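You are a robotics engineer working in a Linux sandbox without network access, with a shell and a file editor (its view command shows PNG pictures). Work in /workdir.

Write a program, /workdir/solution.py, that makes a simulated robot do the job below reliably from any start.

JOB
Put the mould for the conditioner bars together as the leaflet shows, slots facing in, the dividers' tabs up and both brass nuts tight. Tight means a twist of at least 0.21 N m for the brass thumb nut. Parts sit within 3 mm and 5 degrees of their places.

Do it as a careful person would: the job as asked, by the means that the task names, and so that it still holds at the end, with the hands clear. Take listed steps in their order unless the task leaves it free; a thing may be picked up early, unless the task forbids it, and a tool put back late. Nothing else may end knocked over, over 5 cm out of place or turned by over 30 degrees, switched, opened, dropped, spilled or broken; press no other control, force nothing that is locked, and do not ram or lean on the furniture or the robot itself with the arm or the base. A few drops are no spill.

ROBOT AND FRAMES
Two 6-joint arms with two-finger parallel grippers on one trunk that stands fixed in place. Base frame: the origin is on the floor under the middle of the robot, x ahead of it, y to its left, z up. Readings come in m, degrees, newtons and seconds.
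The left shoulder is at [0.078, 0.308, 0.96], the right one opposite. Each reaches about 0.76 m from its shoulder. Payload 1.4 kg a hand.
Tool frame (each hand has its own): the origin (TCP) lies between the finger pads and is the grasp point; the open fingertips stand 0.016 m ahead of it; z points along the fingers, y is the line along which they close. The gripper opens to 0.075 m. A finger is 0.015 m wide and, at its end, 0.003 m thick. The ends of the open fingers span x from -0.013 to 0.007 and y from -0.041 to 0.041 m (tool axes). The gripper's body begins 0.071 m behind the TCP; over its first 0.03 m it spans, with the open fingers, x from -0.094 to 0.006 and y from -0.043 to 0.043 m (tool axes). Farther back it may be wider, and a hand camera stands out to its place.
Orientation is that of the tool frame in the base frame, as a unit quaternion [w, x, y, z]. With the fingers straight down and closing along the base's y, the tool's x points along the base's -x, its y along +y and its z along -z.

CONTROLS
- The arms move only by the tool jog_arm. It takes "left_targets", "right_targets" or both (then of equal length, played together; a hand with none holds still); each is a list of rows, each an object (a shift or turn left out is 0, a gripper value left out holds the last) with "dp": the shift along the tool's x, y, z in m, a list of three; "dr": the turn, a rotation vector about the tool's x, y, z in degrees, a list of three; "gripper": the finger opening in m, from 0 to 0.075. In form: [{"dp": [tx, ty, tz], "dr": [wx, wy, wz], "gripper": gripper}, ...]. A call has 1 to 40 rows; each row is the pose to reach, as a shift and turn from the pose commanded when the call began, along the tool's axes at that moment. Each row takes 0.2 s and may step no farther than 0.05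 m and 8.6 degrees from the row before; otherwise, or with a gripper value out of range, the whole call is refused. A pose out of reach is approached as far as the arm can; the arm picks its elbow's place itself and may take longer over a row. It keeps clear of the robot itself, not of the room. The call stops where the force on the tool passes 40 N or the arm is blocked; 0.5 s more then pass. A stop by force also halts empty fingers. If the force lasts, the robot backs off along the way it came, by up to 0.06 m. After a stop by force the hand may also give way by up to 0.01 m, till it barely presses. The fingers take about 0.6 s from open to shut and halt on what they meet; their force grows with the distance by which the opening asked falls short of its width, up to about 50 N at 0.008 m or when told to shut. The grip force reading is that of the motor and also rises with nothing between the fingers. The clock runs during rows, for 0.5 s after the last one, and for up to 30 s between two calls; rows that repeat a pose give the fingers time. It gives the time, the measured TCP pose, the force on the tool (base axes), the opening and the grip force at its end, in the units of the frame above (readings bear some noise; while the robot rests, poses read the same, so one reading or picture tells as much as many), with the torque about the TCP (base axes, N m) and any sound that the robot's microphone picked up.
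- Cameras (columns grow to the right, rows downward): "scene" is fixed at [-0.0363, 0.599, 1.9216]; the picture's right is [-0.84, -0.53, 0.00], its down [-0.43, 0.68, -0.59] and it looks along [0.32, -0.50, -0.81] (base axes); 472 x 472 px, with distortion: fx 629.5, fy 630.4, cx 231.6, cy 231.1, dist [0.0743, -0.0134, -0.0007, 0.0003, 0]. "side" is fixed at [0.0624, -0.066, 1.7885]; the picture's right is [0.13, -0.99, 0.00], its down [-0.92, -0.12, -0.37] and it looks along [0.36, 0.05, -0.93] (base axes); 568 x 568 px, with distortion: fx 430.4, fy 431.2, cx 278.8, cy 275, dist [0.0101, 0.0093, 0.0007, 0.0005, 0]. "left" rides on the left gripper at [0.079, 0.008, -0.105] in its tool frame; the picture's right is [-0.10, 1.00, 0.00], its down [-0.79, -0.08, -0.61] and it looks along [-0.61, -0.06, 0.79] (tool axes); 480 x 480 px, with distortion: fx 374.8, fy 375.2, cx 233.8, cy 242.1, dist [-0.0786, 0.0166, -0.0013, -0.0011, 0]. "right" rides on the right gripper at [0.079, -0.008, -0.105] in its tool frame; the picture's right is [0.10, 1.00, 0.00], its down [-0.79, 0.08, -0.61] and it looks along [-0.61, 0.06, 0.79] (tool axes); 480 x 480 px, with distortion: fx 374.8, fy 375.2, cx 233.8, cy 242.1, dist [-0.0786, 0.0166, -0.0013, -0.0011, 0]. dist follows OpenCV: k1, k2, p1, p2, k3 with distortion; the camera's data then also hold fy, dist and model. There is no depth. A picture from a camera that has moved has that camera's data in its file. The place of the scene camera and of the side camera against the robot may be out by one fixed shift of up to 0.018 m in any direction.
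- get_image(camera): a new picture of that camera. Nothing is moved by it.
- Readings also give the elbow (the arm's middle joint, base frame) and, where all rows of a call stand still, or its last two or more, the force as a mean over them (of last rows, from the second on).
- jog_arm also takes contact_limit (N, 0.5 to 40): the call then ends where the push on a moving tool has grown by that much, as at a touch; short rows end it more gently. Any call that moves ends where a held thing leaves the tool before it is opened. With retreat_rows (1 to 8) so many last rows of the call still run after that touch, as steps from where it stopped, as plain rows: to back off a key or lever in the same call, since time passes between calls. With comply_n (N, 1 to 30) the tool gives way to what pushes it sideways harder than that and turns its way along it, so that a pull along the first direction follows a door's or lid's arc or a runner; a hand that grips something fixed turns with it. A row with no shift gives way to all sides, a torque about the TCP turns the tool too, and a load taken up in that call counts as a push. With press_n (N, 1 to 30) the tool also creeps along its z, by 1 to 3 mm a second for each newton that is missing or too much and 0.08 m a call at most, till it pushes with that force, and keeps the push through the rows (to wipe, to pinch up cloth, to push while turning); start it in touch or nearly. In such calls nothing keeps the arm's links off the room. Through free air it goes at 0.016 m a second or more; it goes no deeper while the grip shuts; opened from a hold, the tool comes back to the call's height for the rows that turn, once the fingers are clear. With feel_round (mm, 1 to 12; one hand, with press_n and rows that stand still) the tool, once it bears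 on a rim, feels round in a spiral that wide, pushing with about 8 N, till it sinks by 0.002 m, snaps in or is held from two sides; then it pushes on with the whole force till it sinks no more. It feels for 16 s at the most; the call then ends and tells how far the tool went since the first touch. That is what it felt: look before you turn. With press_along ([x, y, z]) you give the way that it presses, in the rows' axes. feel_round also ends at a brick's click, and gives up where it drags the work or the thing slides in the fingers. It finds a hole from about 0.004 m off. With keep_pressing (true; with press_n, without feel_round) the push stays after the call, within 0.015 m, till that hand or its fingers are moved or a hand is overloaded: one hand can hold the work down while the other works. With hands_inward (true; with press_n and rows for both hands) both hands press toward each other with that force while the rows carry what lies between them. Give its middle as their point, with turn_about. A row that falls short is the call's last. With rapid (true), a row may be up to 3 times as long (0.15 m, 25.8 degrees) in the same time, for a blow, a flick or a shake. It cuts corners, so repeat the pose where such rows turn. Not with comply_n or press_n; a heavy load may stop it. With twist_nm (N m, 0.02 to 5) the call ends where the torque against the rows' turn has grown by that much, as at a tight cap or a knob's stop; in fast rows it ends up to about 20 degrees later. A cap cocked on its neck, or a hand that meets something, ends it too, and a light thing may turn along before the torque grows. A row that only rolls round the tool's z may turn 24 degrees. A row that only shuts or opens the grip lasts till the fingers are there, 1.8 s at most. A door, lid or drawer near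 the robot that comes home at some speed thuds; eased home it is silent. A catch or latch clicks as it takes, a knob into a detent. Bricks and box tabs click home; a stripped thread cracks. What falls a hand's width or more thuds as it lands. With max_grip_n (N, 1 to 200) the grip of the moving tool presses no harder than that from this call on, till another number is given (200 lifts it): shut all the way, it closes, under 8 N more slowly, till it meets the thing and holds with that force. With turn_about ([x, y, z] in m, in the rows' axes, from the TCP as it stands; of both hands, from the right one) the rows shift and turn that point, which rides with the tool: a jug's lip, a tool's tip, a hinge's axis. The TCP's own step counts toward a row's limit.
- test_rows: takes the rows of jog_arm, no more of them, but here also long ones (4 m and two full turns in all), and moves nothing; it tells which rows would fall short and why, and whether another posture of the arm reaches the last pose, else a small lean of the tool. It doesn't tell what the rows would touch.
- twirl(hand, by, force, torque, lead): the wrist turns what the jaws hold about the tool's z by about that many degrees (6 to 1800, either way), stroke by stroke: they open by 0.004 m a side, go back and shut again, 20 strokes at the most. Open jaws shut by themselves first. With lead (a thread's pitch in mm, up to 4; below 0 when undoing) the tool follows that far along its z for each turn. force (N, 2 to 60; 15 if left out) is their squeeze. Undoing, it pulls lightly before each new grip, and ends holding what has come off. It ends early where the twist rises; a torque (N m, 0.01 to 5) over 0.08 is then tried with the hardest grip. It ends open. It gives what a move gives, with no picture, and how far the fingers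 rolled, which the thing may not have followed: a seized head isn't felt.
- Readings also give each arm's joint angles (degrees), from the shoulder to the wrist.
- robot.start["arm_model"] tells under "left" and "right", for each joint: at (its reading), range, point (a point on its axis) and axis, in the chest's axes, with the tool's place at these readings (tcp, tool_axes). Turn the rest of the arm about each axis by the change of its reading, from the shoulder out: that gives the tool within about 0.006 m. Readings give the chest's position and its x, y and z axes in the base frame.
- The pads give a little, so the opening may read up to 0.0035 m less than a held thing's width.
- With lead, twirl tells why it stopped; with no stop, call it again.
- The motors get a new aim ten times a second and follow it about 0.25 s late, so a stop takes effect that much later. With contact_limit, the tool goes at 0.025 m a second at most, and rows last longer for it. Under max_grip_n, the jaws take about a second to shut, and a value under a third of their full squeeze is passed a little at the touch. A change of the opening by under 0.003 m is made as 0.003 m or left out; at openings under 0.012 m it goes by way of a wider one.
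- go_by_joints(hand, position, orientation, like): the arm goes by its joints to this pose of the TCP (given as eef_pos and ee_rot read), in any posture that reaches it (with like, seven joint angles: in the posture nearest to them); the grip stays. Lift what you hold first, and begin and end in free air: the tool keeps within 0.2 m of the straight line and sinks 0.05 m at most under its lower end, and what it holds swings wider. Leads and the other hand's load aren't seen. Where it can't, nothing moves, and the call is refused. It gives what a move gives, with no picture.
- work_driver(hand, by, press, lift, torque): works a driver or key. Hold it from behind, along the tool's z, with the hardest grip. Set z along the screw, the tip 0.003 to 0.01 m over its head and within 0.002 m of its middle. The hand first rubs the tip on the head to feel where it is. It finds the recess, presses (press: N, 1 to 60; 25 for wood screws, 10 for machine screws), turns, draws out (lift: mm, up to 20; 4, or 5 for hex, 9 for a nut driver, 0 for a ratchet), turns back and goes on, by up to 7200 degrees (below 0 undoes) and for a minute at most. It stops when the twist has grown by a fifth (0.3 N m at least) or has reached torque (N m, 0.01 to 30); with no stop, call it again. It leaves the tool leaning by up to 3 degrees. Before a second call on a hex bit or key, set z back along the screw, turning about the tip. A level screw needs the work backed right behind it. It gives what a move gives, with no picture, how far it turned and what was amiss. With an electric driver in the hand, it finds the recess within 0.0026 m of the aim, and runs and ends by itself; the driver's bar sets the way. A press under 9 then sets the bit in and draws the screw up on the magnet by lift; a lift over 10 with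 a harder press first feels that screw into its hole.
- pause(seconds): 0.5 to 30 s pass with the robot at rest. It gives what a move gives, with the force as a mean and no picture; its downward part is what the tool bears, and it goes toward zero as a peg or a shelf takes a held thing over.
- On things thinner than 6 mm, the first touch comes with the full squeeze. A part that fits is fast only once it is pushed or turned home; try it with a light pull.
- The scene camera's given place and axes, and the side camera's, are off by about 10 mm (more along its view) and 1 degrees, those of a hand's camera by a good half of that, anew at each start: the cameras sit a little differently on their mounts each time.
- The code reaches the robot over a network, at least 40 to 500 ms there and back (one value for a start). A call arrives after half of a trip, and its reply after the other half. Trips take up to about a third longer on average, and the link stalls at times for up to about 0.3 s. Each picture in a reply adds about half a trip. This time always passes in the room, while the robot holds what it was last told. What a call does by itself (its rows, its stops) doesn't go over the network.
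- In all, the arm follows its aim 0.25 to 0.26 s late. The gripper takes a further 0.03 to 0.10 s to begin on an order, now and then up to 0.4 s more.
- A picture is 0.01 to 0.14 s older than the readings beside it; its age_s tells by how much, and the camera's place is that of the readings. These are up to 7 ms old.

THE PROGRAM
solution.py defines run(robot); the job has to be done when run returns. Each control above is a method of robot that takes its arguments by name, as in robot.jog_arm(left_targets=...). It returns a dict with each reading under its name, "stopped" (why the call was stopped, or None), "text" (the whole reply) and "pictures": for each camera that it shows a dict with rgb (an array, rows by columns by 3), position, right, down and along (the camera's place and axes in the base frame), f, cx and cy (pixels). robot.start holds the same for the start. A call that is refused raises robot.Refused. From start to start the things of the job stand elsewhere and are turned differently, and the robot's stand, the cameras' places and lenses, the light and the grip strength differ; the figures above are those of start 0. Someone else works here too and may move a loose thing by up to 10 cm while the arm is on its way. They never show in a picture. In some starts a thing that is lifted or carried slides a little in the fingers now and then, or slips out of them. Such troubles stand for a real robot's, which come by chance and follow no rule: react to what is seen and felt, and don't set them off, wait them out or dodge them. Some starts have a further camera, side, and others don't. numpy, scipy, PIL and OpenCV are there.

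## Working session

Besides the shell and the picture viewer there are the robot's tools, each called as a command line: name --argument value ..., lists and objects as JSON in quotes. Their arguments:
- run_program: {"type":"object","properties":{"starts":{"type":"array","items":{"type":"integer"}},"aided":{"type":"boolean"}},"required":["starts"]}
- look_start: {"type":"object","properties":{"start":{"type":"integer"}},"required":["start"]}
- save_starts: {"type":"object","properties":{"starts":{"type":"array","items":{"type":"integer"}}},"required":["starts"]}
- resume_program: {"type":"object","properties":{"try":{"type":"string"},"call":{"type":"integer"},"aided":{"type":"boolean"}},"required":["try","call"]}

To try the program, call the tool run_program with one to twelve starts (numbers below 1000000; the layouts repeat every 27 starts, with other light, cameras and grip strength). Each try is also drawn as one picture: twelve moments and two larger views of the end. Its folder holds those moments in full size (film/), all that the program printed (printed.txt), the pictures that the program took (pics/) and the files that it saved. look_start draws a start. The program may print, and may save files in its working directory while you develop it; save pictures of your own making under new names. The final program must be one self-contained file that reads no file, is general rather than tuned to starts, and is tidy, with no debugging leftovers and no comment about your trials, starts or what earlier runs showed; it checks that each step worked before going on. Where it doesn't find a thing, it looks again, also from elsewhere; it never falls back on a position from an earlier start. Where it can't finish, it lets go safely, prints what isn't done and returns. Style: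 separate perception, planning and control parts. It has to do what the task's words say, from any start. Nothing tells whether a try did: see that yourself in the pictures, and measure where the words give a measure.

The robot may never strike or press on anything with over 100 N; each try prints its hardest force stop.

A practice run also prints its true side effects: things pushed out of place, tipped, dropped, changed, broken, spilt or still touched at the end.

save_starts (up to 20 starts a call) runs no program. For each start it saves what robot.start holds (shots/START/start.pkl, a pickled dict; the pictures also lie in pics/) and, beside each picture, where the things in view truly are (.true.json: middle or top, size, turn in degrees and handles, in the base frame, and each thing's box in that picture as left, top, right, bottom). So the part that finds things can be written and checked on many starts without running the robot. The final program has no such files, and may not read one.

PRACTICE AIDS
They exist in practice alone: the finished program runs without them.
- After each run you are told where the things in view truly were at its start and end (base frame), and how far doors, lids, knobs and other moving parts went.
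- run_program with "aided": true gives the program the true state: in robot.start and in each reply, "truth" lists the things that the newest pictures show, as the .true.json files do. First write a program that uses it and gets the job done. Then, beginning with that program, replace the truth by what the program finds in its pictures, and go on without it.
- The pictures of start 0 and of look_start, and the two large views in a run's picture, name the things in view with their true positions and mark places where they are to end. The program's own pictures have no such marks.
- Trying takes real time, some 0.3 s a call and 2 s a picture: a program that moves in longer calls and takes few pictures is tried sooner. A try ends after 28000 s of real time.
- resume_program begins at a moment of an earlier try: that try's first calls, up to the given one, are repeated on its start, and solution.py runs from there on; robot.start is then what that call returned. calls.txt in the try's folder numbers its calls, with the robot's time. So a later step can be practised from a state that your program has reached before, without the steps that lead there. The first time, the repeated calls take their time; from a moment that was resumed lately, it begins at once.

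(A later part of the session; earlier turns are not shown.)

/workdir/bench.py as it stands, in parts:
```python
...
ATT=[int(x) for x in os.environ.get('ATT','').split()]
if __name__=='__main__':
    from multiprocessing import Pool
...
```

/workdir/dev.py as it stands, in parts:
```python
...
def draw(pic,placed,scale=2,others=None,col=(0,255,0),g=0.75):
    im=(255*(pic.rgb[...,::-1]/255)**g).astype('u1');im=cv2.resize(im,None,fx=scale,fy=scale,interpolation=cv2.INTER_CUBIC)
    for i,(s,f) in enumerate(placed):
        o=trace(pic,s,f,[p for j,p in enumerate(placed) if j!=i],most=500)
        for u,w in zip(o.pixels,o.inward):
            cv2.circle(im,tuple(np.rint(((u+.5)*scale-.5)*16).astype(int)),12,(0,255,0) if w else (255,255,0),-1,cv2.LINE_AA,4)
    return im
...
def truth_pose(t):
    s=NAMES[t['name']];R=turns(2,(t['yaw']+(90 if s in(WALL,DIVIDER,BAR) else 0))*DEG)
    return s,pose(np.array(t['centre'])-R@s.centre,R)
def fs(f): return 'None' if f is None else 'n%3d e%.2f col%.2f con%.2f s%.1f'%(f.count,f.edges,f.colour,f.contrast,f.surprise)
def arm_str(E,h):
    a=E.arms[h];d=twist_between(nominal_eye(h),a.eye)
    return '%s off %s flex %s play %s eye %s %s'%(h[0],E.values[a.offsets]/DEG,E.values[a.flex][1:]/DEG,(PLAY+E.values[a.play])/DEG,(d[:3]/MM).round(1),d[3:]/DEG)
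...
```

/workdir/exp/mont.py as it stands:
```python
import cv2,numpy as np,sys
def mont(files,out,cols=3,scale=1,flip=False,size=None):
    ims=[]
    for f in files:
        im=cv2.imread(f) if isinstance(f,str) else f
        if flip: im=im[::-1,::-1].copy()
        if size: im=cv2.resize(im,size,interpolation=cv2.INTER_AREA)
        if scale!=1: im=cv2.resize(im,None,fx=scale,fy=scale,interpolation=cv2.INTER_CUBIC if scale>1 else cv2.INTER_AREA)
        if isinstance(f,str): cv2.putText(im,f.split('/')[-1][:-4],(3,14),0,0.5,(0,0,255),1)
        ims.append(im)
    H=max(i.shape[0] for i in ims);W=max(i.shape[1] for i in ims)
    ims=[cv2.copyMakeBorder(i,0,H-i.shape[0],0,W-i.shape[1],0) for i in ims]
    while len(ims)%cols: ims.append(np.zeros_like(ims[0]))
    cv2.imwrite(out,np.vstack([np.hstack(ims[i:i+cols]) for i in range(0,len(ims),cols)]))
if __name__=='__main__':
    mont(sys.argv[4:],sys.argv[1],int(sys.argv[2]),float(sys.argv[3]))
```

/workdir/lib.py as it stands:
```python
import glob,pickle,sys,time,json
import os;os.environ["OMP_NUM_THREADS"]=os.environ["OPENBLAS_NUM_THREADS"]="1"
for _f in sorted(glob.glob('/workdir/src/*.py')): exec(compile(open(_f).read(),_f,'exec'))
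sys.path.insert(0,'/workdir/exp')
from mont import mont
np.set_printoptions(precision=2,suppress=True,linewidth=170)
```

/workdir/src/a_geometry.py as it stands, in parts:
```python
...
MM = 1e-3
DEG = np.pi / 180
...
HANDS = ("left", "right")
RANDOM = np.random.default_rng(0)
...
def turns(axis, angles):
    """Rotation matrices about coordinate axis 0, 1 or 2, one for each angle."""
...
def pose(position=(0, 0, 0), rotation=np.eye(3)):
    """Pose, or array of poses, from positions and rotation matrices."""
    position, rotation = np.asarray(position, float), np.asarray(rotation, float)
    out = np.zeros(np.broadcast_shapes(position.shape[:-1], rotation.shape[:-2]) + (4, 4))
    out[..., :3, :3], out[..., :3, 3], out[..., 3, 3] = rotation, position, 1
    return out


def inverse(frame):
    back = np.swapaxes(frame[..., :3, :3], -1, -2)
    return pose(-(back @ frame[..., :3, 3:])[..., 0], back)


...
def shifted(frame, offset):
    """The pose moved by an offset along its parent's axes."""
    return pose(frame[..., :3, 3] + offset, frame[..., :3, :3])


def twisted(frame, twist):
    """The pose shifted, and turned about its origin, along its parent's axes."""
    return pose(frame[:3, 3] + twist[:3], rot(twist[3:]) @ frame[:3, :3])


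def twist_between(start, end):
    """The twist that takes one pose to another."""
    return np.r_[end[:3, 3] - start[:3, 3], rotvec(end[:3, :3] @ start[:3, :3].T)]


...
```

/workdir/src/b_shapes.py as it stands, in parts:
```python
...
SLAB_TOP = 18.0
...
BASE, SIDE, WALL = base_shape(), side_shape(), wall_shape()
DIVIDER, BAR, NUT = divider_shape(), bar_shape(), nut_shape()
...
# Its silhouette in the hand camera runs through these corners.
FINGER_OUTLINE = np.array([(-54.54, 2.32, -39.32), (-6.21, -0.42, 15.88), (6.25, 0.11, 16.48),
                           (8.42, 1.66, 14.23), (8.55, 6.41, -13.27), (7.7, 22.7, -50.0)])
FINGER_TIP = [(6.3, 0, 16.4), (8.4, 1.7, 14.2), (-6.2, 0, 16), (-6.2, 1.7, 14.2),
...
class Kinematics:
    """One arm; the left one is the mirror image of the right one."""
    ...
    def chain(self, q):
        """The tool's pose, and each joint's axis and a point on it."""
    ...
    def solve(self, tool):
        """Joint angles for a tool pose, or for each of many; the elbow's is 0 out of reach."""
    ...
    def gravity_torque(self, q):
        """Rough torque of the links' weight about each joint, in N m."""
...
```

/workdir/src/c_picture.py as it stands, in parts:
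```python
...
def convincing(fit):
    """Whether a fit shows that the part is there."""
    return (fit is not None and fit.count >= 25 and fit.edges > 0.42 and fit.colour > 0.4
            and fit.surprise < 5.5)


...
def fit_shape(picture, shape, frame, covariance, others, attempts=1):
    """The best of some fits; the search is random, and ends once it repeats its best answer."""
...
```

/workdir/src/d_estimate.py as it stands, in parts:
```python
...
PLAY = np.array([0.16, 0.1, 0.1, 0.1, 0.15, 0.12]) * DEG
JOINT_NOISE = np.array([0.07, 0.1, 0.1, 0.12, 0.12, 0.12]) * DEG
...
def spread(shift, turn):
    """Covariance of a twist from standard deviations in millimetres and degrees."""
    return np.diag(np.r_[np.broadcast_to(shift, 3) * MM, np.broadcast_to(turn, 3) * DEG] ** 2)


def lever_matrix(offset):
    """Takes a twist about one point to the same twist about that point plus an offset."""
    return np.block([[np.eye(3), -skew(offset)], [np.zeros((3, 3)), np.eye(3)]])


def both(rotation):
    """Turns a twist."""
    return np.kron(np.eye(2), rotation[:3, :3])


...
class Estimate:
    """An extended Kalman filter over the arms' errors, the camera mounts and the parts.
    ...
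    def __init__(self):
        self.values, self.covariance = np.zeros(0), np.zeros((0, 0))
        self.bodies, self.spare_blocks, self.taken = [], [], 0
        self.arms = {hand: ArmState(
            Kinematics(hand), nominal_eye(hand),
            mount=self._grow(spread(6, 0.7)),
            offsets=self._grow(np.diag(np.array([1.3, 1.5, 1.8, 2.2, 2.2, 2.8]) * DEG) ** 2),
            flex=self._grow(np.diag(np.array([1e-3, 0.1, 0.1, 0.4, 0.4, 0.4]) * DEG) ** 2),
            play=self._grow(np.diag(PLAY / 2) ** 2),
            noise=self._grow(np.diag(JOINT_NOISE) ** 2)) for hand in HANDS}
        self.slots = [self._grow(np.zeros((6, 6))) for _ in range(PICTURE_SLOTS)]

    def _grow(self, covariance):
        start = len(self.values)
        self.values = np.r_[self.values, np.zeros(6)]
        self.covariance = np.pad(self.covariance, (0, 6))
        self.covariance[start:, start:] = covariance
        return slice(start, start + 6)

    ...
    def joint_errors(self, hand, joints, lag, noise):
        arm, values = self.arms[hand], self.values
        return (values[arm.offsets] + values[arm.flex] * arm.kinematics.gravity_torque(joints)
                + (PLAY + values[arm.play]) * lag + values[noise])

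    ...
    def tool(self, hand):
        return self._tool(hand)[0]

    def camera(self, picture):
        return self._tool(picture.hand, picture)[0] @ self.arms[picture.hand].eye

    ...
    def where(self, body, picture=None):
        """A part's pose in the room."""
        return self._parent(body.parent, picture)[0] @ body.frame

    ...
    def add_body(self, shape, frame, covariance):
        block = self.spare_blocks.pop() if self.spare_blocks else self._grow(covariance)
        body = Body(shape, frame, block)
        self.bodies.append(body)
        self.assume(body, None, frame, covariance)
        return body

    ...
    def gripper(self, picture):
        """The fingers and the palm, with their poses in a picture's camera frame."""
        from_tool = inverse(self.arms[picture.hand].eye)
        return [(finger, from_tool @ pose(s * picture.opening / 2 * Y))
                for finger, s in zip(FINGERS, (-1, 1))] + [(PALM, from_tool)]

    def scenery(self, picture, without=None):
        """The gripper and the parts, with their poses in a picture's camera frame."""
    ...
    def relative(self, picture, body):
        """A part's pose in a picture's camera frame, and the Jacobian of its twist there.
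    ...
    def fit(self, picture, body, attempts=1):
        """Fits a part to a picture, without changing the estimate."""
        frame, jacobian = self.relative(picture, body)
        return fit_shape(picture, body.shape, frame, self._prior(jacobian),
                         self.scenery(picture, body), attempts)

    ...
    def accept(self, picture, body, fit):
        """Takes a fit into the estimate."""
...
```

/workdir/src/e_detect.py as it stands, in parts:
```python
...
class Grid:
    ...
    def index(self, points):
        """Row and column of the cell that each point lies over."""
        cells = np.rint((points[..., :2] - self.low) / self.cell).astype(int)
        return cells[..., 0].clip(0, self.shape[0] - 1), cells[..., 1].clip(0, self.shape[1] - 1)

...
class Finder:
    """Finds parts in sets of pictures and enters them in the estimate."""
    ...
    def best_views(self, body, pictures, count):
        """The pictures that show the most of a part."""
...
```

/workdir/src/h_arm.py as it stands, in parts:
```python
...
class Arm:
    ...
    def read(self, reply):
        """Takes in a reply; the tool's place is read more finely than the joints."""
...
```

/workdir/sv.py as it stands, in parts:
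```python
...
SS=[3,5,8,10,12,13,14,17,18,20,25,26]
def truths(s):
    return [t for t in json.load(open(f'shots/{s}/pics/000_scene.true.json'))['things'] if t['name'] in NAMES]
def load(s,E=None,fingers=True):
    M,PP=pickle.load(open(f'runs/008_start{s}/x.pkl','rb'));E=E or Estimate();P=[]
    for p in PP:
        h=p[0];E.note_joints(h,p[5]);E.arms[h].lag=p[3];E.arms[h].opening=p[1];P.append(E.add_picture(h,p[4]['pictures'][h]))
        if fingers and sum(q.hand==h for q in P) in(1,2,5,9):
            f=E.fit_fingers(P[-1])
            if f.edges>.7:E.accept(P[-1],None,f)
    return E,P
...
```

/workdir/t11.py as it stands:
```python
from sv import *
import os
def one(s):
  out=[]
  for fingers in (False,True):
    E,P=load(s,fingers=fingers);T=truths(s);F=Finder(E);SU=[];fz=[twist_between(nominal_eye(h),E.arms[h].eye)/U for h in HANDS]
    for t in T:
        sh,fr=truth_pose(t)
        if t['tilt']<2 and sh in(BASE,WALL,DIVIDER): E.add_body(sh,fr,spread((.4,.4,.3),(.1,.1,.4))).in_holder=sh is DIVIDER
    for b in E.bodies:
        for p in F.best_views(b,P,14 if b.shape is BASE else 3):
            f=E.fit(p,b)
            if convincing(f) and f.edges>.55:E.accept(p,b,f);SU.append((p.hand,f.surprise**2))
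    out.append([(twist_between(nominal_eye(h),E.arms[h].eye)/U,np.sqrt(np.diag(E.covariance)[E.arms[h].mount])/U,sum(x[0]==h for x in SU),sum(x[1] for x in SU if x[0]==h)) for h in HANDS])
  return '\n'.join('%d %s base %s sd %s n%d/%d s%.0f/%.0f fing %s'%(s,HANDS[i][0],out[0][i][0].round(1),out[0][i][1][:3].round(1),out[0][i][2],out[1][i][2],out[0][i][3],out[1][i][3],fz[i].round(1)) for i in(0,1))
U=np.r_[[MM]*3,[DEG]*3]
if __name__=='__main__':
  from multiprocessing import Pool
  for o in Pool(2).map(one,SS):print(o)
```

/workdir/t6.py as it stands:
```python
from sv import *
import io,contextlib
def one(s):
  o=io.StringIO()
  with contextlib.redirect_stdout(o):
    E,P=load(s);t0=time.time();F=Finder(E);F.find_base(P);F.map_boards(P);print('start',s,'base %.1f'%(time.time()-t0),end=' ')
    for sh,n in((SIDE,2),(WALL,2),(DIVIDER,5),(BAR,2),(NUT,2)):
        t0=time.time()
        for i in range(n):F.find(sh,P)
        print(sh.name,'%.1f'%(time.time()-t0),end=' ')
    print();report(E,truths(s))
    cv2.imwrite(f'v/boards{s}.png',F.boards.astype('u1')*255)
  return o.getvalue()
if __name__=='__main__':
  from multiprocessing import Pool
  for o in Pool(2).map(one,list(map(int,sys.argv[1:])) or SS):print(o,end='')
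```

```bash
cd /workdir && cat > t16.py <<'E'
from sv import *
from scipy.optimize import least_squares
R=pickle.load(open('v/ref.pkl','rb'));U=np.r_[[MM]*3,[DEG]*3]
s=5;h='right'
C,eyes,st=[r for r in R if r[0][0][0]==s][0];E,P=load(s);T=truths(s);W=truth_pose(T[0])[1];K=Kinematics(h);M=[]
for _,k,i,fr,e in C:
    p=P[k]
    if i or p.hand!=h:continue
    B=both(E.camera(p)).T;cov=B@spread((10,10,10),(2.5,2.5,3))@B.T
    f=max([fit_shape(p,BASE,twisted(fr,np.linalg.cholesky(cov)@RANDOM.standard_normal(6)*.5),cov,E.gripper(p),4) for _ in range(3)],key=lambda f:f.edges);M.append((k,p,f));
eye=E.arms[h].eye
def res(x,show=False):
    out=[x[:6]/10,x[6:12]/.3]
    for k,p,f in M:
        c=K.tool(p.joints+x[:6]*DEG+x[6:12]*DEG*K.gravity_torque(p.joints)+PLAY*p.lag)@eye;d=twist_between(inverse(c)@W,f.frame)
        cov=np.linalg.inv(f.information+np.eye(6)*1)+spread(.8,.15);out.append(np.linalg.solve(np.linalg.cholesky(cov),d))
        if show:print(k,fs(f),both(c)@d/U,out[-1]@out[-1])
    return np.concatenate(out)
r=least_squares(res,np.zeros(12),loss='soft_l1');print(r.x);res(r.x,True)
E
python3 t16.py
```

```text
[-3.44  8.23 -8.35 11.32 -1.68 -4.42 -0.   -0.26  0.18  0.3   0.07  0.02]
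20 n238 e0.84 col0.76 con0.47 s1.6 [-1.21 -1.31 -1.24 -0.16 -0.51 -0.14] 6.946773212637522
22 n235 e0.82 col0.85 con0.24 s2.0 [-3.71 -0.37  3.32 -1.42  0.06 -0.32] 44.04814635611785
21 n236 e0.82 col0.92 con0.40 s1.7 [-3.34  3.47  1.49 -0.54 -0.17 -0.22] 44.28943238391679
15 n237 e0.88 col0.89 con0.26 s1.8 [  4.66 -17.14  -0.94  -1.17  -1.87  -0.74] 360.82106709597684
```

```bash
cd /workdir && sed -i 's/np.array(\[1.3, 1.5, 1.8, 2.2, 2.2, 2.8\])/np.array([2.0, 2.5, 2.5, 3.5, 2.5, 3.2])/' src/d_estimate.py && cat > t17.py <<'E'
from sv import *
def one(s):
    E,P=load(s);T=truths(s);F=Finder(E);log=[]
    for t in T:
        sh,fr=truth_pose(t)
        if t['tilt']<2 and sh in(BASE,WALL,DIVIDER,BAR):
            b=E.add_body(sh,fr,spread((.4,.4,.3),(.1,.1,.4)));b.in_holder=sh is DIVIDER
    for b in E.bodies:
        V=F.best_views(b,P,14 if b.shape is BASE else 3)
        for rnd in range(3):
          for p in list(V):
            f=E.fit(p,b,5)
            if convincing(f) and f.edges>(.8,.7,.55)[rnd]:E.accept(p,b,f);V.remove(p);log.append((P.index(p),b.shape.name[0],round(f.edges,2),round(f.surprise,1)))
        log+=[(P.index(p),b.shape.name[0],0,0) for p in V]
    return E,log
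if __name__=='__main__':
    from multiprocessing import Pool
    cv2.setNumThreads(1)
    def w(s):
        E,log=one(s);return [np.r_[s,E.values[E.arms[h].offsets]/DEG,E.values[E.arms[h].flex][1:]/DEG,sum(l[2]>0 for l in log if (l[0]>11)==(h=='right')),sum(l[2]==0 for l in log if (l[0]>11)==(h=='right')),np.mean([l[3]**2 for l in log if (l[0]>11)==(h=='right')])] for h in HANDS]
    A=np.vstack(Pool(2).map(w,SS));np.set_printoptions(precision=1);print(A);np.set_printoptions(precision=2);print(A.mean(0),A.std(0),sep='\n')
E
time python3 t17.py
```

```text
[[ 3.  -0.6 -0.1 -0.   1.3  0.4  5.6  0.  -0.   0.2  0.3  0.   8.   0.   4.1]
 [ 3.   0.2 -2.6  2.6 -2.7  0.9  2.7  0.1  0.   0.7  0.3 -0.1 29.   0.   5.3]
 [ 5.  -0.   0.1 -0.3  1.2  0.5 -3.2  0.   0.   0.   0.2 -0.   7.   1.   5.4]
 [ 5.  -3.1  4.9 -5.2  9.9 -0.  -5.   0.  -0.  -0.1  0.2  0.   3.  24.   1.7]
 [ 8.   0.3  3.1 -3.6  4.2  2.4 -2.5 -0.  -0.   0.1  0.8  0.2  8.   1.  10.3]
 [ 8.   0.5 -2.8  2.2 -2.1  1.  -0.9  0.1  0.   0.6 -0.1 -0.3 28.   0.   5.4]
 [10.  -0.3 -1.6  0.3  0.1 -1.1 -1.9  0.1  0.   0.2  0.2 -0.   8.   0.   4.8]
 [10.   0.6 -5.9  2.6 -2.5 -0.6  0.3  0.2  0.   0.4 -0.6 -0.2  8.  21.   3.2]
 [12.   0.  -0.7 -0.6  0.7  0.6 -0.6  0.1 -0.   0.1  0.1 -0.   8.   0.   5.5]
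 [12.   0.6 -2.8  2.  -2.3  0.9  0.9  0.1  0.   0.4 -0.1 -0.1 23.   0.   4.6]
 [13.  -0.1 -1.   0.2 -0.1  0.1 -4.8  0.1  0.   0.1  0.1  0.   8.   2.   3.9]
 [13.  -0.6 -0.2 -0.3  0.6 -0.4  4.9  0.  -0.   0.5  0.2  0.  24.   0.   3.5]
 [14.   0.3 -0.7 -0.3  0.3  1.4 -1.   0.   0.   0.4  0.4  0.1  6.   0.   3.3]
 [14.   0.2 -4.1  2.9 -2.9  0.7  0.   0.2  0.   0.6  0.1  0.  20.   1.   3.7]
 [17.  -0.4 -0.3 -0.5  0.9 -0.   0.3  0.   0.   0.3  0.3  0.1  9.   0.   5. ]
 [17.  -0.5 -2.4  1.9 -1.8 -1.6 -0.7  0.1 -0.   0.7  0.2 -0.1 26.   0.   6.1]
 [18.   1.6 -4.1  2.7 -3.5  2.6  0.7  0.2  0.   0.4 -0.1 -0.2  7.   0.   9.8]
 [18.  -1.  -1.   0.2 -0.1 -2.   2.6  0.1  0.   0.5 -0.  -0.1 28.   0.   2.4]
 [20.   0.4 -1.3  1.1 -0.2  2.1  2.8  0.1  0.   0.3  0.3  0.  11.   0.   8. ]
 [20.   0.5  1.1 -1.4  2.2  1.5 -1.2 -0.  -0.   0.1  0.3 -0.  23.   3.   8.9]
 [25.   1.3 -0.8 -0.1  0.   2.8 -3.4  0.1  0.   0.2  0.2 -0.1 10.   0.   6.8]
 [25.   0.3  0.9 -1.2  1.9  1.1 -0.4 -0.  -0.   0.3  0.5 -0.  25.   1.   7. ]
 [26.   0.1  0.4 -0.6  1.7  2.6 -3.8  0.   0.   0.2  0.1  0.   5.   2.   3.6]
 [26.  -0.2  0.2 -0.5  0.8 -0.5  0.8 -0.   0.   0.6 -0.   0.  18.   1.   3.5]]
[14.25 -0.   -0.89  0.17  0.31  0.64 -0.32  0.07  0.01  0.33  0.16 -0.03 14.58  2.38  5.24]
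[6.98 0.86 2.24 1.91 2.72 1.29 2.7  0.07 0.02 0.22 0.26 0.09 8.7  6.14 2.21]
real	0m41.032s
user	1m18.497s
sys	0m0.573s
```

```bash
cd /workdir && cat > t18.py <<'E'
from t17 import *
from multiprocessing import Pool
cv2.setNumThreads(1)
def w(s):
    E,log=one(s);out=[]
    for h in HANDS:
        K=Kinematics(h);r=[s]
        for q in([20,25,85,70,90,0],[20,45,75,60,90,0]):
            q=np.array(q)*DEG;T=K.tool(q);S=turns(2,K.sign*q[0]);d=twist_between(T,K.tool(q+E.joint_errors(h,q,0,E.arms[h].noise)-E.values[E.arms[h].noise]));r+=list(d[:3]@S/MM)
        out.append(r+list(d[3:]@S/DEG))
    return out
A=np.vstack(Pool(2).map(w,SS));np.set_printoptions(precision=1);print(A);A=np.delete(A,[3,7],0);print(A.mean(0),A.std(0),sep='\n')
E
python3 t18.py
```

```text
[[  3.   -4.9   0.5   1.2  -4.9   1.2   1.    0.4   1.3   6.3]
 [  3.    0.4   0.5  -0.3   1.5   0.7   1.7  -0.8  -2.1  -2.6]
 [  5.   -3.9   4.2   0.8  -4.    4.2   0.4   0.5   1.2  -3.1]
 [  5.  -19.1 -20.8   1.4 -24.  -24.1  -5.4   0.7   9.6   1.9]
 [  8.   -2.2   7.1   0.5  -4.3   6.8  -3.    2.4   3.5  -2.9]
 [  8.   -0.6  -0.5   1.6   0.7   0.1   3.2  -1.   -1.8   1.5]
 [ 10.   -2.1  -0.1   2.5  -1.6   0.2   2.   -1.1  -0.   -1.6]
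 [ 10.   -0.1   5.1  11.5   3.8   5.8  13.7   0.6  -3.6   0.3]
 [ 12.   -0.1   2.    2.8  -0.    2.    1.4   0.6   0.3  -0.6]
 [ 12.    1.3   1.3   1.2   2.3   2.    2.   -0.9  -1.9  -0.3]
 [ 13.   -0.5   4.4   1.2  -0.4   4.4   0.7   0.1  -0.1  -4.8]
 [ 13.   -0.2   1.3   2.    0.    0.5   1.7   0.4   0.2  -5.5]
 [ 14.    0.6   3.1   3.4   1.3   2.7   3.2   1.4  -0.4  -1.3]
 [ 14.   -0.   -1.    1.8   1.3  -0.8   2.6  -0.7  -2.3   0.1]
 [ 17.   -1.5   1.8   2.3  -1.2   2.2   1.8  -0.    0.4   0.7]
 [ 17.    0.3   0.9   1.    1.1   0.2   1.7   1.5  -1.5   0.2]
 [ 18.    2.7  -2.1   3.3   4.7  -4.    5.2   2.6  -3.3  -0.8]
 [ 18.    0.2   1.6   2.7   0.9   0.4   2.7   2.   -0.5  -3.6]
 [ 20.   -4.5   1.7   0.3  -4.1   1.3   0.9   2.1   0.2   2.4]
 [ 20.   -2.7  -2.5   1.6  -3.3  -1.9   0.4  -1.5   1.7   1.8]
 [ 25.    0.3   3.    2.6   0.8   1.5   2.4   2.8  -0.3  -4.6]
 [ 25.   -2.1  -1.4   1.3  -2.6  -1.    0.2  -1.1   1.4   0.7]
 [ 26.   -4.4   9.6  -0.7  -5.5   9.5  -2.3   2.5   2.   -4. ]
 [ 26.   -0.7   0.8   2.   -0.3   0.6   2.1   0.5   0.2  -1. ]]
[14.9 -1.1  1.6  1.6 -0.8  1.5  1.5  0.6 -0.1 -1.1]
[6.9 2.  2.8 1.1 2.6 2.8 1.7 1.4 1.6 2.7]
```

```bash
cd /workdir && python3 - <<'E'
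s=open('src/d_estimate.py').read()
s=s.replace("offsets=self._grow(np.diag(np.array([2.0, 2.5, 2.5, 3.5, 2.5, 3.2]) * DEG) ** 2),","offsets=self._grow(offset_prior(Kinematics(hand))),")
s=s.replace('''def lever_matrix(offset):''','''def offset_prior(kinematics):
    """Covariance of joint offsets that turn the tool by degrees but shift it by millimetres."""
    tool, axes, points = kinematics.chain(np.array([20, 30, 82, 68, 90, 0]) * DEG)
    to_joints = np.linalg.inv(np.vstack([np.cross(axes, tool[:3, 3] - points).T, axes.T]))
    return to_joints @ spread(4, (2.3, 2.3, 3.3)) @ to_joints.T + np.eye(6) * (0.3 * DEG) ** 2


def lever_matrix(offset):''')
s=s.replace("flex=self._grow(np.diag(np.array([1e-3, 0.1, 0.1, 0.4, 0.4, 0.4]) * DEG) ** 2),","flex=self._grow(np.diag(np.array([1e-3, 0.08, 0.08, 0.4, 0.4, 0.3]) * DEG) ** 2),")
open('src/d_estimate.py','w').write(s)
s=open('t11.py').read()
s=s.replace("f=E.fit(p,b)","f=E.fit(p,b,4)")
s=s[:s.index("  return '\\n'.join")]+'''  return [np.r_[s,i,out[0][i][0],out[1][i][0],out[0][i][2],out[1][i][2],out[0][i][3],out[1][i][3]] for i in(0,1)]
U=np.r_[[MM]*3,[DEG]*3]
if __name__=='__main__':
  from multiprocessing import Pool
  cv2.setNumThreads(1)
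  A=np.vstack(Pool(2).map(one,SS));m=np.where(A[:,1:2]==0,[1,-1,1,-1,1,-1],1);b,f=A[:,2:8]*m,A[:,8:14]*m
  print('base',b.mean(0),b.std(0));print('fing',f.mean(0),f.std(0));print('diff',(f-b).mean(0),(f-b).std(0));print(A[:,14].astype(int),A[:,15].astype(int),A[:,16:].sum(0)/A[:,14:16].sum(0),sep='\\n')
'''
open('t11.py','w').write(s)
E
python3 t11.py
```

```text
base [ 1.53  0.53  0.95  0.13 -0.32 -0.1 ] [4.97 4.2  5.83 0.41 0.31 0.19]
fing [0.14 2.48 2.93 0.22 0.08 0.27] [4.86 2.88 5.03 0.39 0.29 0.32]
diff [-1.39  1.96  1.98  0.09  0.4   0.37] [2.56 2.47 4.38 0.23 0.22 0.31]
[ 6 27  6  5  6 28  6  8  6 22  6 22  4 20  6 23  6 28  8 23  7 25  5 17]
[ 6 28  5  9  6 28  6  5  6 22  6 22  6 20  6 23  6 28  8 23  7 25  5 18]
[4.78 5.16]
```

```bash
cd /workdir && python3 - <<'E'
s=open('src/b_shapes.py').read()
s=s.replace("""FINGER_OUTLINE = np.array([(-54.54, 2.32, -39.32), (-6.21, -0.42, 15.88), (6.25, 0.11, 16.48),
                           (8.42, 1.66, 14.23), (8.55, 6.41, -13.27), (7.7, 22.7, -50.0)])""","""FINGER_OUTLINE = np.array([(-54.54, 2.32, -41.32), (-6.21, -0.42, 13.88), (6.25, 0.11, 14.48),
                           (8.42, 1.66, 12.23), (8.55, 6.41, -15.27), (7.7, 22.7, -52.0)])""")
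open('src/b_shapes.py','w').write(s)
E
cat > t16.py <<'E'
from sv import *
U=np.r_[[MM]*3,[DEG]*3];ims=[]
for s in(5,10):
    E,P=load(s);T=truths(s)
    for t in T:
        sh,fr=truth_pose(t)
        if sh in(BASE,WALL,DIVIDER):b=E.add_body(sh,fr,spread((.4,.4,.3),(.1,.1,.4)));b.in_holder=sh is DIVIDER
    print(arm_str(E,'right'))
    for k in (12,15,16,18,21,22):
        p=P[k];ims.append(cv2.resize(draw(p,E.scenery(p)[3:],1),(320,320),interpolation=cv2.INTER_AREA))
        if k in(12,16):continue
        f=E.fit(p,E.bodies[0],6)
        if f:print(k,fs(f),both(E.camera(p))@twist_between(E.relative(p,E.bodies[0])[0],f.frame)/U)
mont(ims,'v/a.png',6)
E
python3 t16.py
```

```text
r off [0. 0. 0. 0. 0. 0.] flex [0. 0. 0. 0. 0.] play [0.16 0.1  0.1  0.1  0.15 0.12] eye [ 1.6  0.7 -0.3] [0.44 0.2  0.34]
15 n237 e0.60 col0.97 con0.19 s3.2 [24.6  17.09 16.76  0.63 -6.47  1.05]
18 n239 e0.89 col0.96 con0.33 s5.4 [22.07 45.22 19.06  6.08 -8.43 -2.36]
21 n234 e0.70 col0.92 con0.38 s5.9 [27.22 42.63 30.77  7.08 -7.83 -0.87]
22 n233 e0.55 col0.79 con0.27 s5.3 [31.64 31.86 41.6   7.9  -7.71 -0.94]
r off [0. 0. 0. 0. 0. 0.] flex [0. 0. 0. 0. 0.] play [0.16 0.1  0.1  0.1  0.15 0.12] eye [-8.8  8.2  3.4] [-0.15  0.29  0.09]
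15 n236 e0.71 col0.86 con0.24 s2.2 [ -7.51 -13.63 -17.21  -1.68   2.97  -0.55]
18 n228 e0.76 col0.80 con0.43 s2.8 [ -3.12 -21.3  -13.53  -2.24   3.26  -0.06]
21 n233 e0.72 col0.88 con0.20 s3.1 [ -6.46 -26.74 -18.04  -3.93   3.28  -0.52]
22 n237 e0.77 col0.85 con-0.01 s2.9 [-11.26 -16.35 -31.91  -3.     4.73  -0.38]
```

View /workdir/v/a.png

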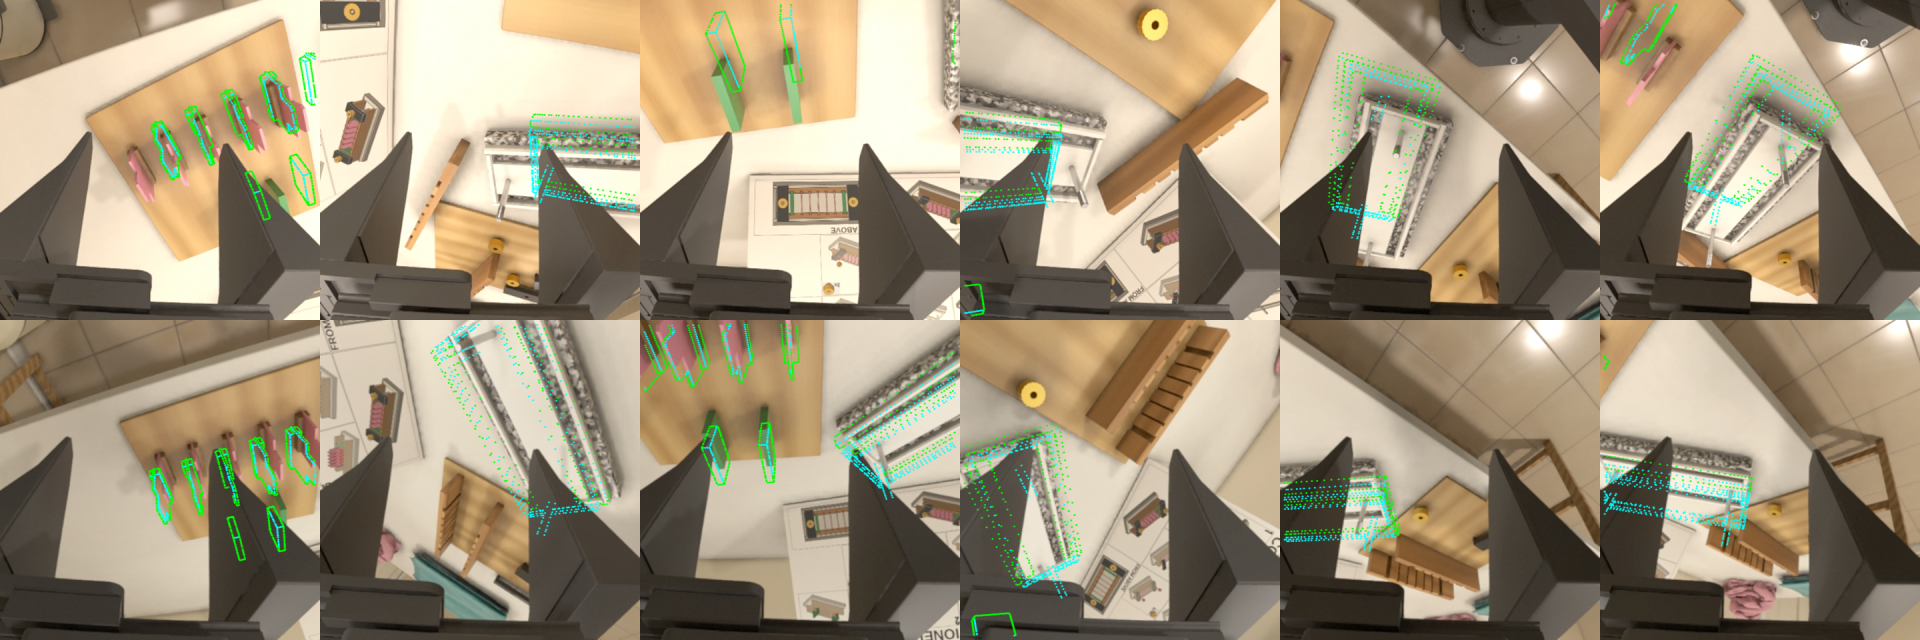

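```bash
cd /workdir && cat > t16.py <<'E'
import sv,lib
from sv import *
from scipy.optimize import least_squares
U=np.r_[[MM]*3,[DEG]*3];lib.JOINT_NOISE[:]=.6*DEG
def run(s):
    E=Estimate();a=E.arms['right'];E.covariance[a.offsets,a.offsets]=np.diag(np.array([3,5,5,6,3,4])*DEG)**2
    E,P=load(s,E);T=truths(s);F=Finder(E);P=P[12:];K=a.kinematics;ok={}
    for t in T:
        sh,fr=truth_pose(t)
        if sh in(BASE,WALL,DIVIDER):b=E.add_body(sh,fr,spread((.4,.4,.3),(.1,.1,.4)));b.in_holder=sh is DIVIDER
    done=set()
    for th in(.84,.8,.75,.7,.65):
      for b in E.bodies[:1] if th>.76 else E.bodies:
        for p in F.best_views(b,P,8):
            if (id(p),id(b)) in done:continue
            f=E.fit(p,b,6)
            if convincing(f) and f.edges>th:E.accept(p,b,f);done.add((id(p),id(b)));ok.setdefault(P.index(p),[]).append((b,f))
    print(s,arm_str(E,'right'))
    def res(x,n,show=False):
        out=[x[:6]/10,x[6:12]/.4,x[12:]/(30 if n else 1e-3)]
        for k,l in sorted(ok.items()):
            p=P[k];c=twisted(pose(K.origin),x[12:18]*U)@pose(-K.origin)@K.tool(p.joints+x[:6]*DEG+x[6:12]*DEG*K.gravity_torque(p.joints)+PLAY*p.lag)@a.eye;e=[]
            for b,f in l:
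                d=twist_between(inverse(c)@b.frame,f.frame);cov=np.linalg.inv(f.information+np.eye(6)*1)+spread(.8,.15);out.append(np.linalg.solve(np.linalg.cholesky(cov),d));e.append('%s%.0f'%(b.shape.name[0],out[-1]@out[-1]))
            if show:print(k,*e,end=' | ')
        return np.concatenate(out)
    for n in(0,1):r=least_squares(res,np.zeros(18),args=(n,),loss='soft_l1');print(r.x.round(1),'cost %.0f'%r.cost);res(r.x,n,True);print()
from multiprocessing import Pool
cv2.setNumThreads(1);Pool(2).map(run,(5,10))
E
time python3 t16.py
```

```text
real	0m13.824s
user	0m24.097s
sys	0m0.574s
```

```bash
cd /workdir && sed -i 's/^cv2.setNumThreads(1);Pool(2).map(run,(5,10))/run(5);run(10)/' t16.py && time python3 t16.py
```

```text
5 r off [-1.66  8.13 -9.32 11.27 -2.2  -3.25] flex [-0.06 -0.03  0.28  0.13  0.04] play [0.1  0.09 0.12 0.08 0.12 0.07] eye [ 1.7  0.8 -0.2] [0.45 0.18 0.34]
[ -0.8  10.8 -10.   13.2  -2.2  -2.3  -0.   -0.3  -0.4   0.5   0.4   0.2   0.   -0.    0.   -0.   -0.   -0. ] cost 596
0 e262 d232 d425 d551 | 1 e317 d346 | 2 e102 e69 | 3 b260 | 4 e99 e85 | 5 e160 e101 | 6 b550 | 7 b1011 | 8 b886 | 9 b958 | 10 b902 d736 | 11 b71 e14 d34 d15 d21 e7 d16 | 
[ -0.1   1.1  -6.5  14.   -2.4  -2.2  -0.    0.    0.5   0.7  -0.    0.1  35.1  -2.6 -28.   -0.1  -1.2  -0.5] cost 105
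0 e12 d1 d10 d19 | 1 e12 d4 | 2 e20 e10 | 3 b55 | 4 e50 e38 | 5 e10 e7 | 6 b23 | 7 b3 | 8 b23 | 9 b17 | 10 b47 d24 | 11 b10 e0 d1 d1 d4 e2 d3 | 
10 r off [ 0.01 -6.26  9.32 -8.77 -0.59 -0.19] flex [ 0.    0.03  0.11 -0.02 -0.02] play [0.14 0.1  0.1  0.1  0.15 0.11] eye [-8.6  8.1  3.5] [-0.18  0.17  0.07]
[-0.7 -9.7 19.5 -8.7 -0.6 -0.6  0.   0.5 -2.5  3.1  0.1 -0.  -0.  -0.  -0.  -0.   0.  -0. ] cost 317
0 d26 d29 e28 d28 d32 d30 | 1 e24 d23 d15 d21 e13 | 2 e13 e18 d8 | 3 b363 | 4 b36 e13 e18 d24 d33 | 5 e24 e26 | 6 b572 | 7 b260 | 8 b286 | 9 b343 | 10 b165 | 11 e3 e2 d9 b10 | 
[ -0.   -3.1   2.9  -5.5  -0.5  -0.    0.    0.2  -0.3   0.5   1.8  -0.  -18.   -1.   -2.8  -0.2  -0.   -0.2] cost 97
0 d6 d4 e6 d2 d7 d4 | 1 e2 d2 d4 d4 e2 | 2 e9 e11 d5 | 3 b28 | 4 b14 e4 e4 d1 d2 | 5 e7 e8 | 6 b111 | 7 b25 | 8 b16 | 9 b23 | 10 b26 | 11 e3 e3 d12 b8 | 
real	0m27.509s
user	0m26.076s
sys	0m0.307s
```

```bash
cd /workdir && cat > t19.py <<'E'
# collect loose fits for every arm of the survey data
import sv,lib
from sv import *
lib.JOINT_NOISE[:]=.8*DEG
def run(s):
    E=Estimate()
    for a in E.arms.values():E.covariance[a.offsets,a.offsets]+=np.diag(np.array([1.5,2,2,3,1.5,1.5])*DEG)**2
    E,P=load(s,E);T=truths(s);F=Finder(E);ok={}
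    for t in T:
        sh,fr=truth_pose(t)
        if t['tilt']<2 and sh in(BASE,WALL,DIVIDER,BAR):b=E.add_body(sh,fr,spread((.3,.3,.3),(.1,.1,.3)));b.in_holder=sh is DIVIDER;b.true=fr
    done=set()
    for th in(.84,.8,.75,.7):
      for b in E.bodies[:1] if th>.76 else E.bodies:
        for p in F.best_views(b,P,14 if b.shape is BASE else 4):
            if (id(p),id(b)) in done:continue
            f=E.fit(p,b,5)
            if convincing(f) and f.edges>th:E.accept(p,b,f);done.add((id(p),id(b)));ok.setdefault(P.index(p),[]).append((b.shape.name,b.true,f.frame,f.information))
    return [(s,h,E.arms[h].eye,[(k,P[k].joints,P[k].lag,l) for k,l in sorted(ok.items()) if P[k].hand==h]) for h in HANDS]
if __name__=='__main__':
    from multiprocessing import Pool
    cv2.setNumThreads(1);pickle.dump(sum(Pool(2).map(run,SS),[]),open('v/loose.pkl','wb'))
E
cat > t20.py <<'E'
from lib import *
from scipy.optimize import least_squares
U=np.r_[[MM]*3,[DEG]*3];D=pickle.load(open('v/loose.pkl','rb'))
def model(K,q,lag,x,v):
    e=x[:6]*DEG+x[6:12]*DEG*K.gravity_torque(q)+PLAY*lag;T,ax,pt=K.chain(q+e);t=x[12:15]*MM;s=K.sign;qq=q+e
    slew=turns(2,s*qq[0]);up=slew@turns(1,qq[1]);fo=up@turns(1,qq[2]-np.pi/2);li=fo@turns(1,qq[3]);sw=li@turns(2,-s*(qq[4]-np.pi/2))
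    if v=='none':return T
    if v=='tcp':return pose(K.tool(q+x[12:18]*DEG*.2+PLAY*lag+x[6:12]*DEG*K.gravity_torque(q))[:3,3],T[:3,:3])
    return shifted(T,dict(world=np.eye(3),slew=slew,upper=up,fore=fo,link=li,swing=sw,hand=T[:3,:3])[v]@t)
def fit(d,v):
    s,h,eye,L=d;K=Kinematics(h);W=[[np.linalg.inv(np.linalg.cholesky(np.linalg.inv(I+np.eye(6))+spread(.8,.2))) for _,_,_,I in l] for *_,l in L]
    def res(x):
        out=[x[:6]/8,x[6:12]/np.array([.01,.08,.08,.4,.4,.3]),x[12:]/25]
        for (k,q,lag,l),w in zip(L,W):
            c=inverse(model(K,q,lag,x,v)@eye);out+=[wi@twist_between(c@tr,fr) for (_,tr,fr,_),wi in zip(l,w)]
        return np.concatenate(out)
    r=least_squares(res,np.zeros(18),loss='cauchy',f_scale=2,max_nfev=25);return r.cost,r.x
V=['none','world','slew','upper','fore','link','swing','hand','tcp']
def one(d):
    R=[fit(d,v) for v in V];c=np.array([r[0] for r in R]);k=c.argmin()
    return c,'%2d %s n%2d '%(d[0],d[1][0],sum(len(l[3]) for l in d[3]))+' '.join('%4.0f'%x for x in c)+' %s %s %s'%(V[k],R[k][1][:6].round(1),R[k][1][12:].round(0))
if __name__=='__main__':
    from multiprocessing import Pool
    O=Pool(2).map(one,[d for d in D if d[1]=='right' or d[0] in(8,18,25)]);print(V);[print(o[1]) for o in O];print(sum(o[0] for o in O))
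E
time python3 t19.py; time python3 t20.py
```

```text
['none', 'world', 'slew', 'upper', 'fore', 'link', 'swing', 'hand', 'tcp']
 3 r n33  116  108  108  111  108  109  109  112  111 fore [ 0.4 -1.7  0.5 -1.6  0.9  3. ] [-4. -2. -6.  0.  0.  0.]
 5 r n26  441  131  401  403  403  395  392  426  385 world [-0.5 -1.6 -5.3 15.7 -2.3 -2.1] [ 40.  -2. -36.   0.   0.   0.]
 8 l n 9   68   41   65   66   64   66   66   58   61 world [ 1.6 -1.7  0.3  4.1  2.5 -1.9] [19.  1. -8.  0.  0.  0.]
 8 r n30  109   70   89   91   88   92   92   98   92 world [ 0.  -1.4  1.4 -2.2  0.8 -1.1] [-4.  3.  3.  0.  0.  0.]
10 r n23  194   59  140  146  138  148  148  184  164 world [ 0.  -3.2  1.5 -4.9 -0.4  0.1] [-17.  -3.  -5.   0.   0.   0.]
12 r n25   70   51   68   68   68   68   68   64   66 world [ 0.5 -2.1  1.2 -2.1  0.8  1. ] [-3. -1. -2.  0.  0.  0.]
13 r n21   93   52   90   91   92   92   92   92   92 world [-0.2 -1.6 -1.   2.1 -0.6  5.2] [  5.  -4. -11.   0.   0.   0.]
14 r n24   74   61   59   63   58   71   71   73   71 fore [ 0.2 -1.  -0.3 -1.8  0.7  0.3] [-8. -1. -5.  0.  0.  0.]
17 r n27  104   97   99  102  100  101  101  102  100 world [-0.3 -2.1  1.3 -1.7 -1.5 -0.2] [-2. -2.  0.  0.  0.  0.]
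18 l n 8   54   39   46   50   46   51   51   50   49 world [ 1.4 -0.2 -1.5 -2.2  2.8  0.6] [-14.   4.  -2.   0.   0.   0.]
18 r n28   58   43   54   54   54   55   55   57   55 world [-0.7 -1.6 -0.3  0.5 -2.   2.9] [ 0. -3. -6.  0.  0.  0.]
20 r n26  178   60  168  169  169  171  172  174  172 world [ 0.6 -2.1  0.5  2.8  1.2 -1. ] [13.  1. -7.  0.  0.  0.]
25 l n10   30   27   27   28   28   27   27   26   26 tcp [ 0.9 -0.3 -0.3 -0.3  2.7 -3.7] [ 8. -1. -4.  3. 15. -9.]
25 r n32  183   80  174  173  175  178  178  177  179 world [ 0.4 -2.3  0.   2.5  0.8 -0.5] [ 12.  -1. -10.   0.   0.   0.]
26 r n20   74   27   73   73   74   73   73   68   72 world [-0.1 -1.9  0.4  1.5 -0.8  0.8] [ 8. -2. -8.  0.  0.  0.]
[1843.34  944.15 1659.86 1689.19 1663.18 1697.57 1693.76 1760.6  1694.64]
real	0m38.038s
user	1m12.503s
sys	0m0.626s

real	0m48.594s
user	1m35.766s
sys	0m0.040s
```

```bash
cd /workdir && cat > t21.py <<'E'
from t20 import *
from multiprocessing import Pool
def w(d):return fit(d,'world')[1]
XS=Pool(2).map(w,D)
for slew in(-20,0,20):
  for q in([0,6,92,81,90,0],[0,30,82,68,90,0],[0,50,60,65,90,0]):
    q=np.array(q)*DEG;q[0]=slew*DEG
    e=np.array([(model(Kinematics(d[1]),q,0,x,'world')-Kinematics(d[1]).tool(q))[:3,3]/MM*(1,Kinematics(d[1]).sign,1) for d,x in zip(D,XS)])
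    print((q/DEG).round(),'mean',e.mean(0),'sd',e.std(0),'s5',e[3],'s10',e[7])
XS=np.array(XS);print(XS.mean(0),XS.std(0),np.median(XS,0),sep='\n')
E
python3 t21.py
```

```text
[-20.   6.  92.  81.  90.   0.] mean [-0.76  1.17 -0.69] sd [1.78 4.58 1.43] s5 [-3.64 16.54  0.61] s10 [-3.81 -6.39 -2.51]
[-20.  30.  82.  68.  90.   0.] mean [1.48 1.18 0.17] sd [1.62 4.09 0.77] s5 [ 2.83 13.15  0.87] s10 [-1.73 -7.09 -0.97]
[-20.  50.  60.  65.  90.   0.] mean [ 2.12  1.71 -0.07] sd [1.63 4.2  1.21] s5 [ 0.51 13.12 -4.02] s10 [-0.31 -7.56  1.32]
[ 0.  6. 92. 81. 90.  0.] mean [-1.37 -0.93 -0.69] sd [1.93 1.61 1.43] s5 [-7.52  0.61  0.61] s10 [-3.44 -1.71 -2.51]
[ 0. 30. 82. 68. 90.  0.] mean [ 0.73 -0.15  0.17] sd [1.12 0.91 0.77] s5 [-0.28 -0.36  0.87] s10 [-1.24 -1.66 -0.97]
[ 0. 50. 60. 65. 90.  0.] mean [ 1.15  0.57 -0.07] sd [1.27 1.11 1.21] s5 [-2.45 -1.19 -4.02] s10 [ 0.25 -1.61  1.32]
[20.  6. 92. 81. 90.  0.] mean [-1.23 -3.1  -0.69] sd [2.04 4.04 1.43] s5 [ -5.72 -15.68   0.61] s10 [-4.69  2.82 -2.51]
[20. 30. 82. 68. 90.  0.] mean [ 0.48 -1.65  0.17] sd [1.36 3.6  0.77] s5 [  1.42 -14.12   0.87] s10 [-2.64  3.61 -0.97]
[20. 50. 60. 65. 90.  0.] mean [ 0.63 -0.83 -0.07] sd [1.21 3.85 1.21] s5 [ -0.34 -15.64  -4.02] s10 [-1.26  4.17  1.32]
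[ 0.44 -2.03  0.12  1.11  0.47  0.1  -0.    0.11  0.    0.36  0.41 -0.02  4.86  0.16 -7.36  0.    0.    0.  ]
[ 0.61  1.06  1.61  3.74  1.39  2.61  0.    0.05  0.02  0.26  0.68  0.04 10.89  3.02  7.42  0.    0.    0.  ]
[ 0.45 -1.99  0.29  0.6   0.55 -0.05  0.    0.11 -0.    0.37  0.29 -0.01  3.77 -0.77 -6.79  0.    0.    0.  ]
```

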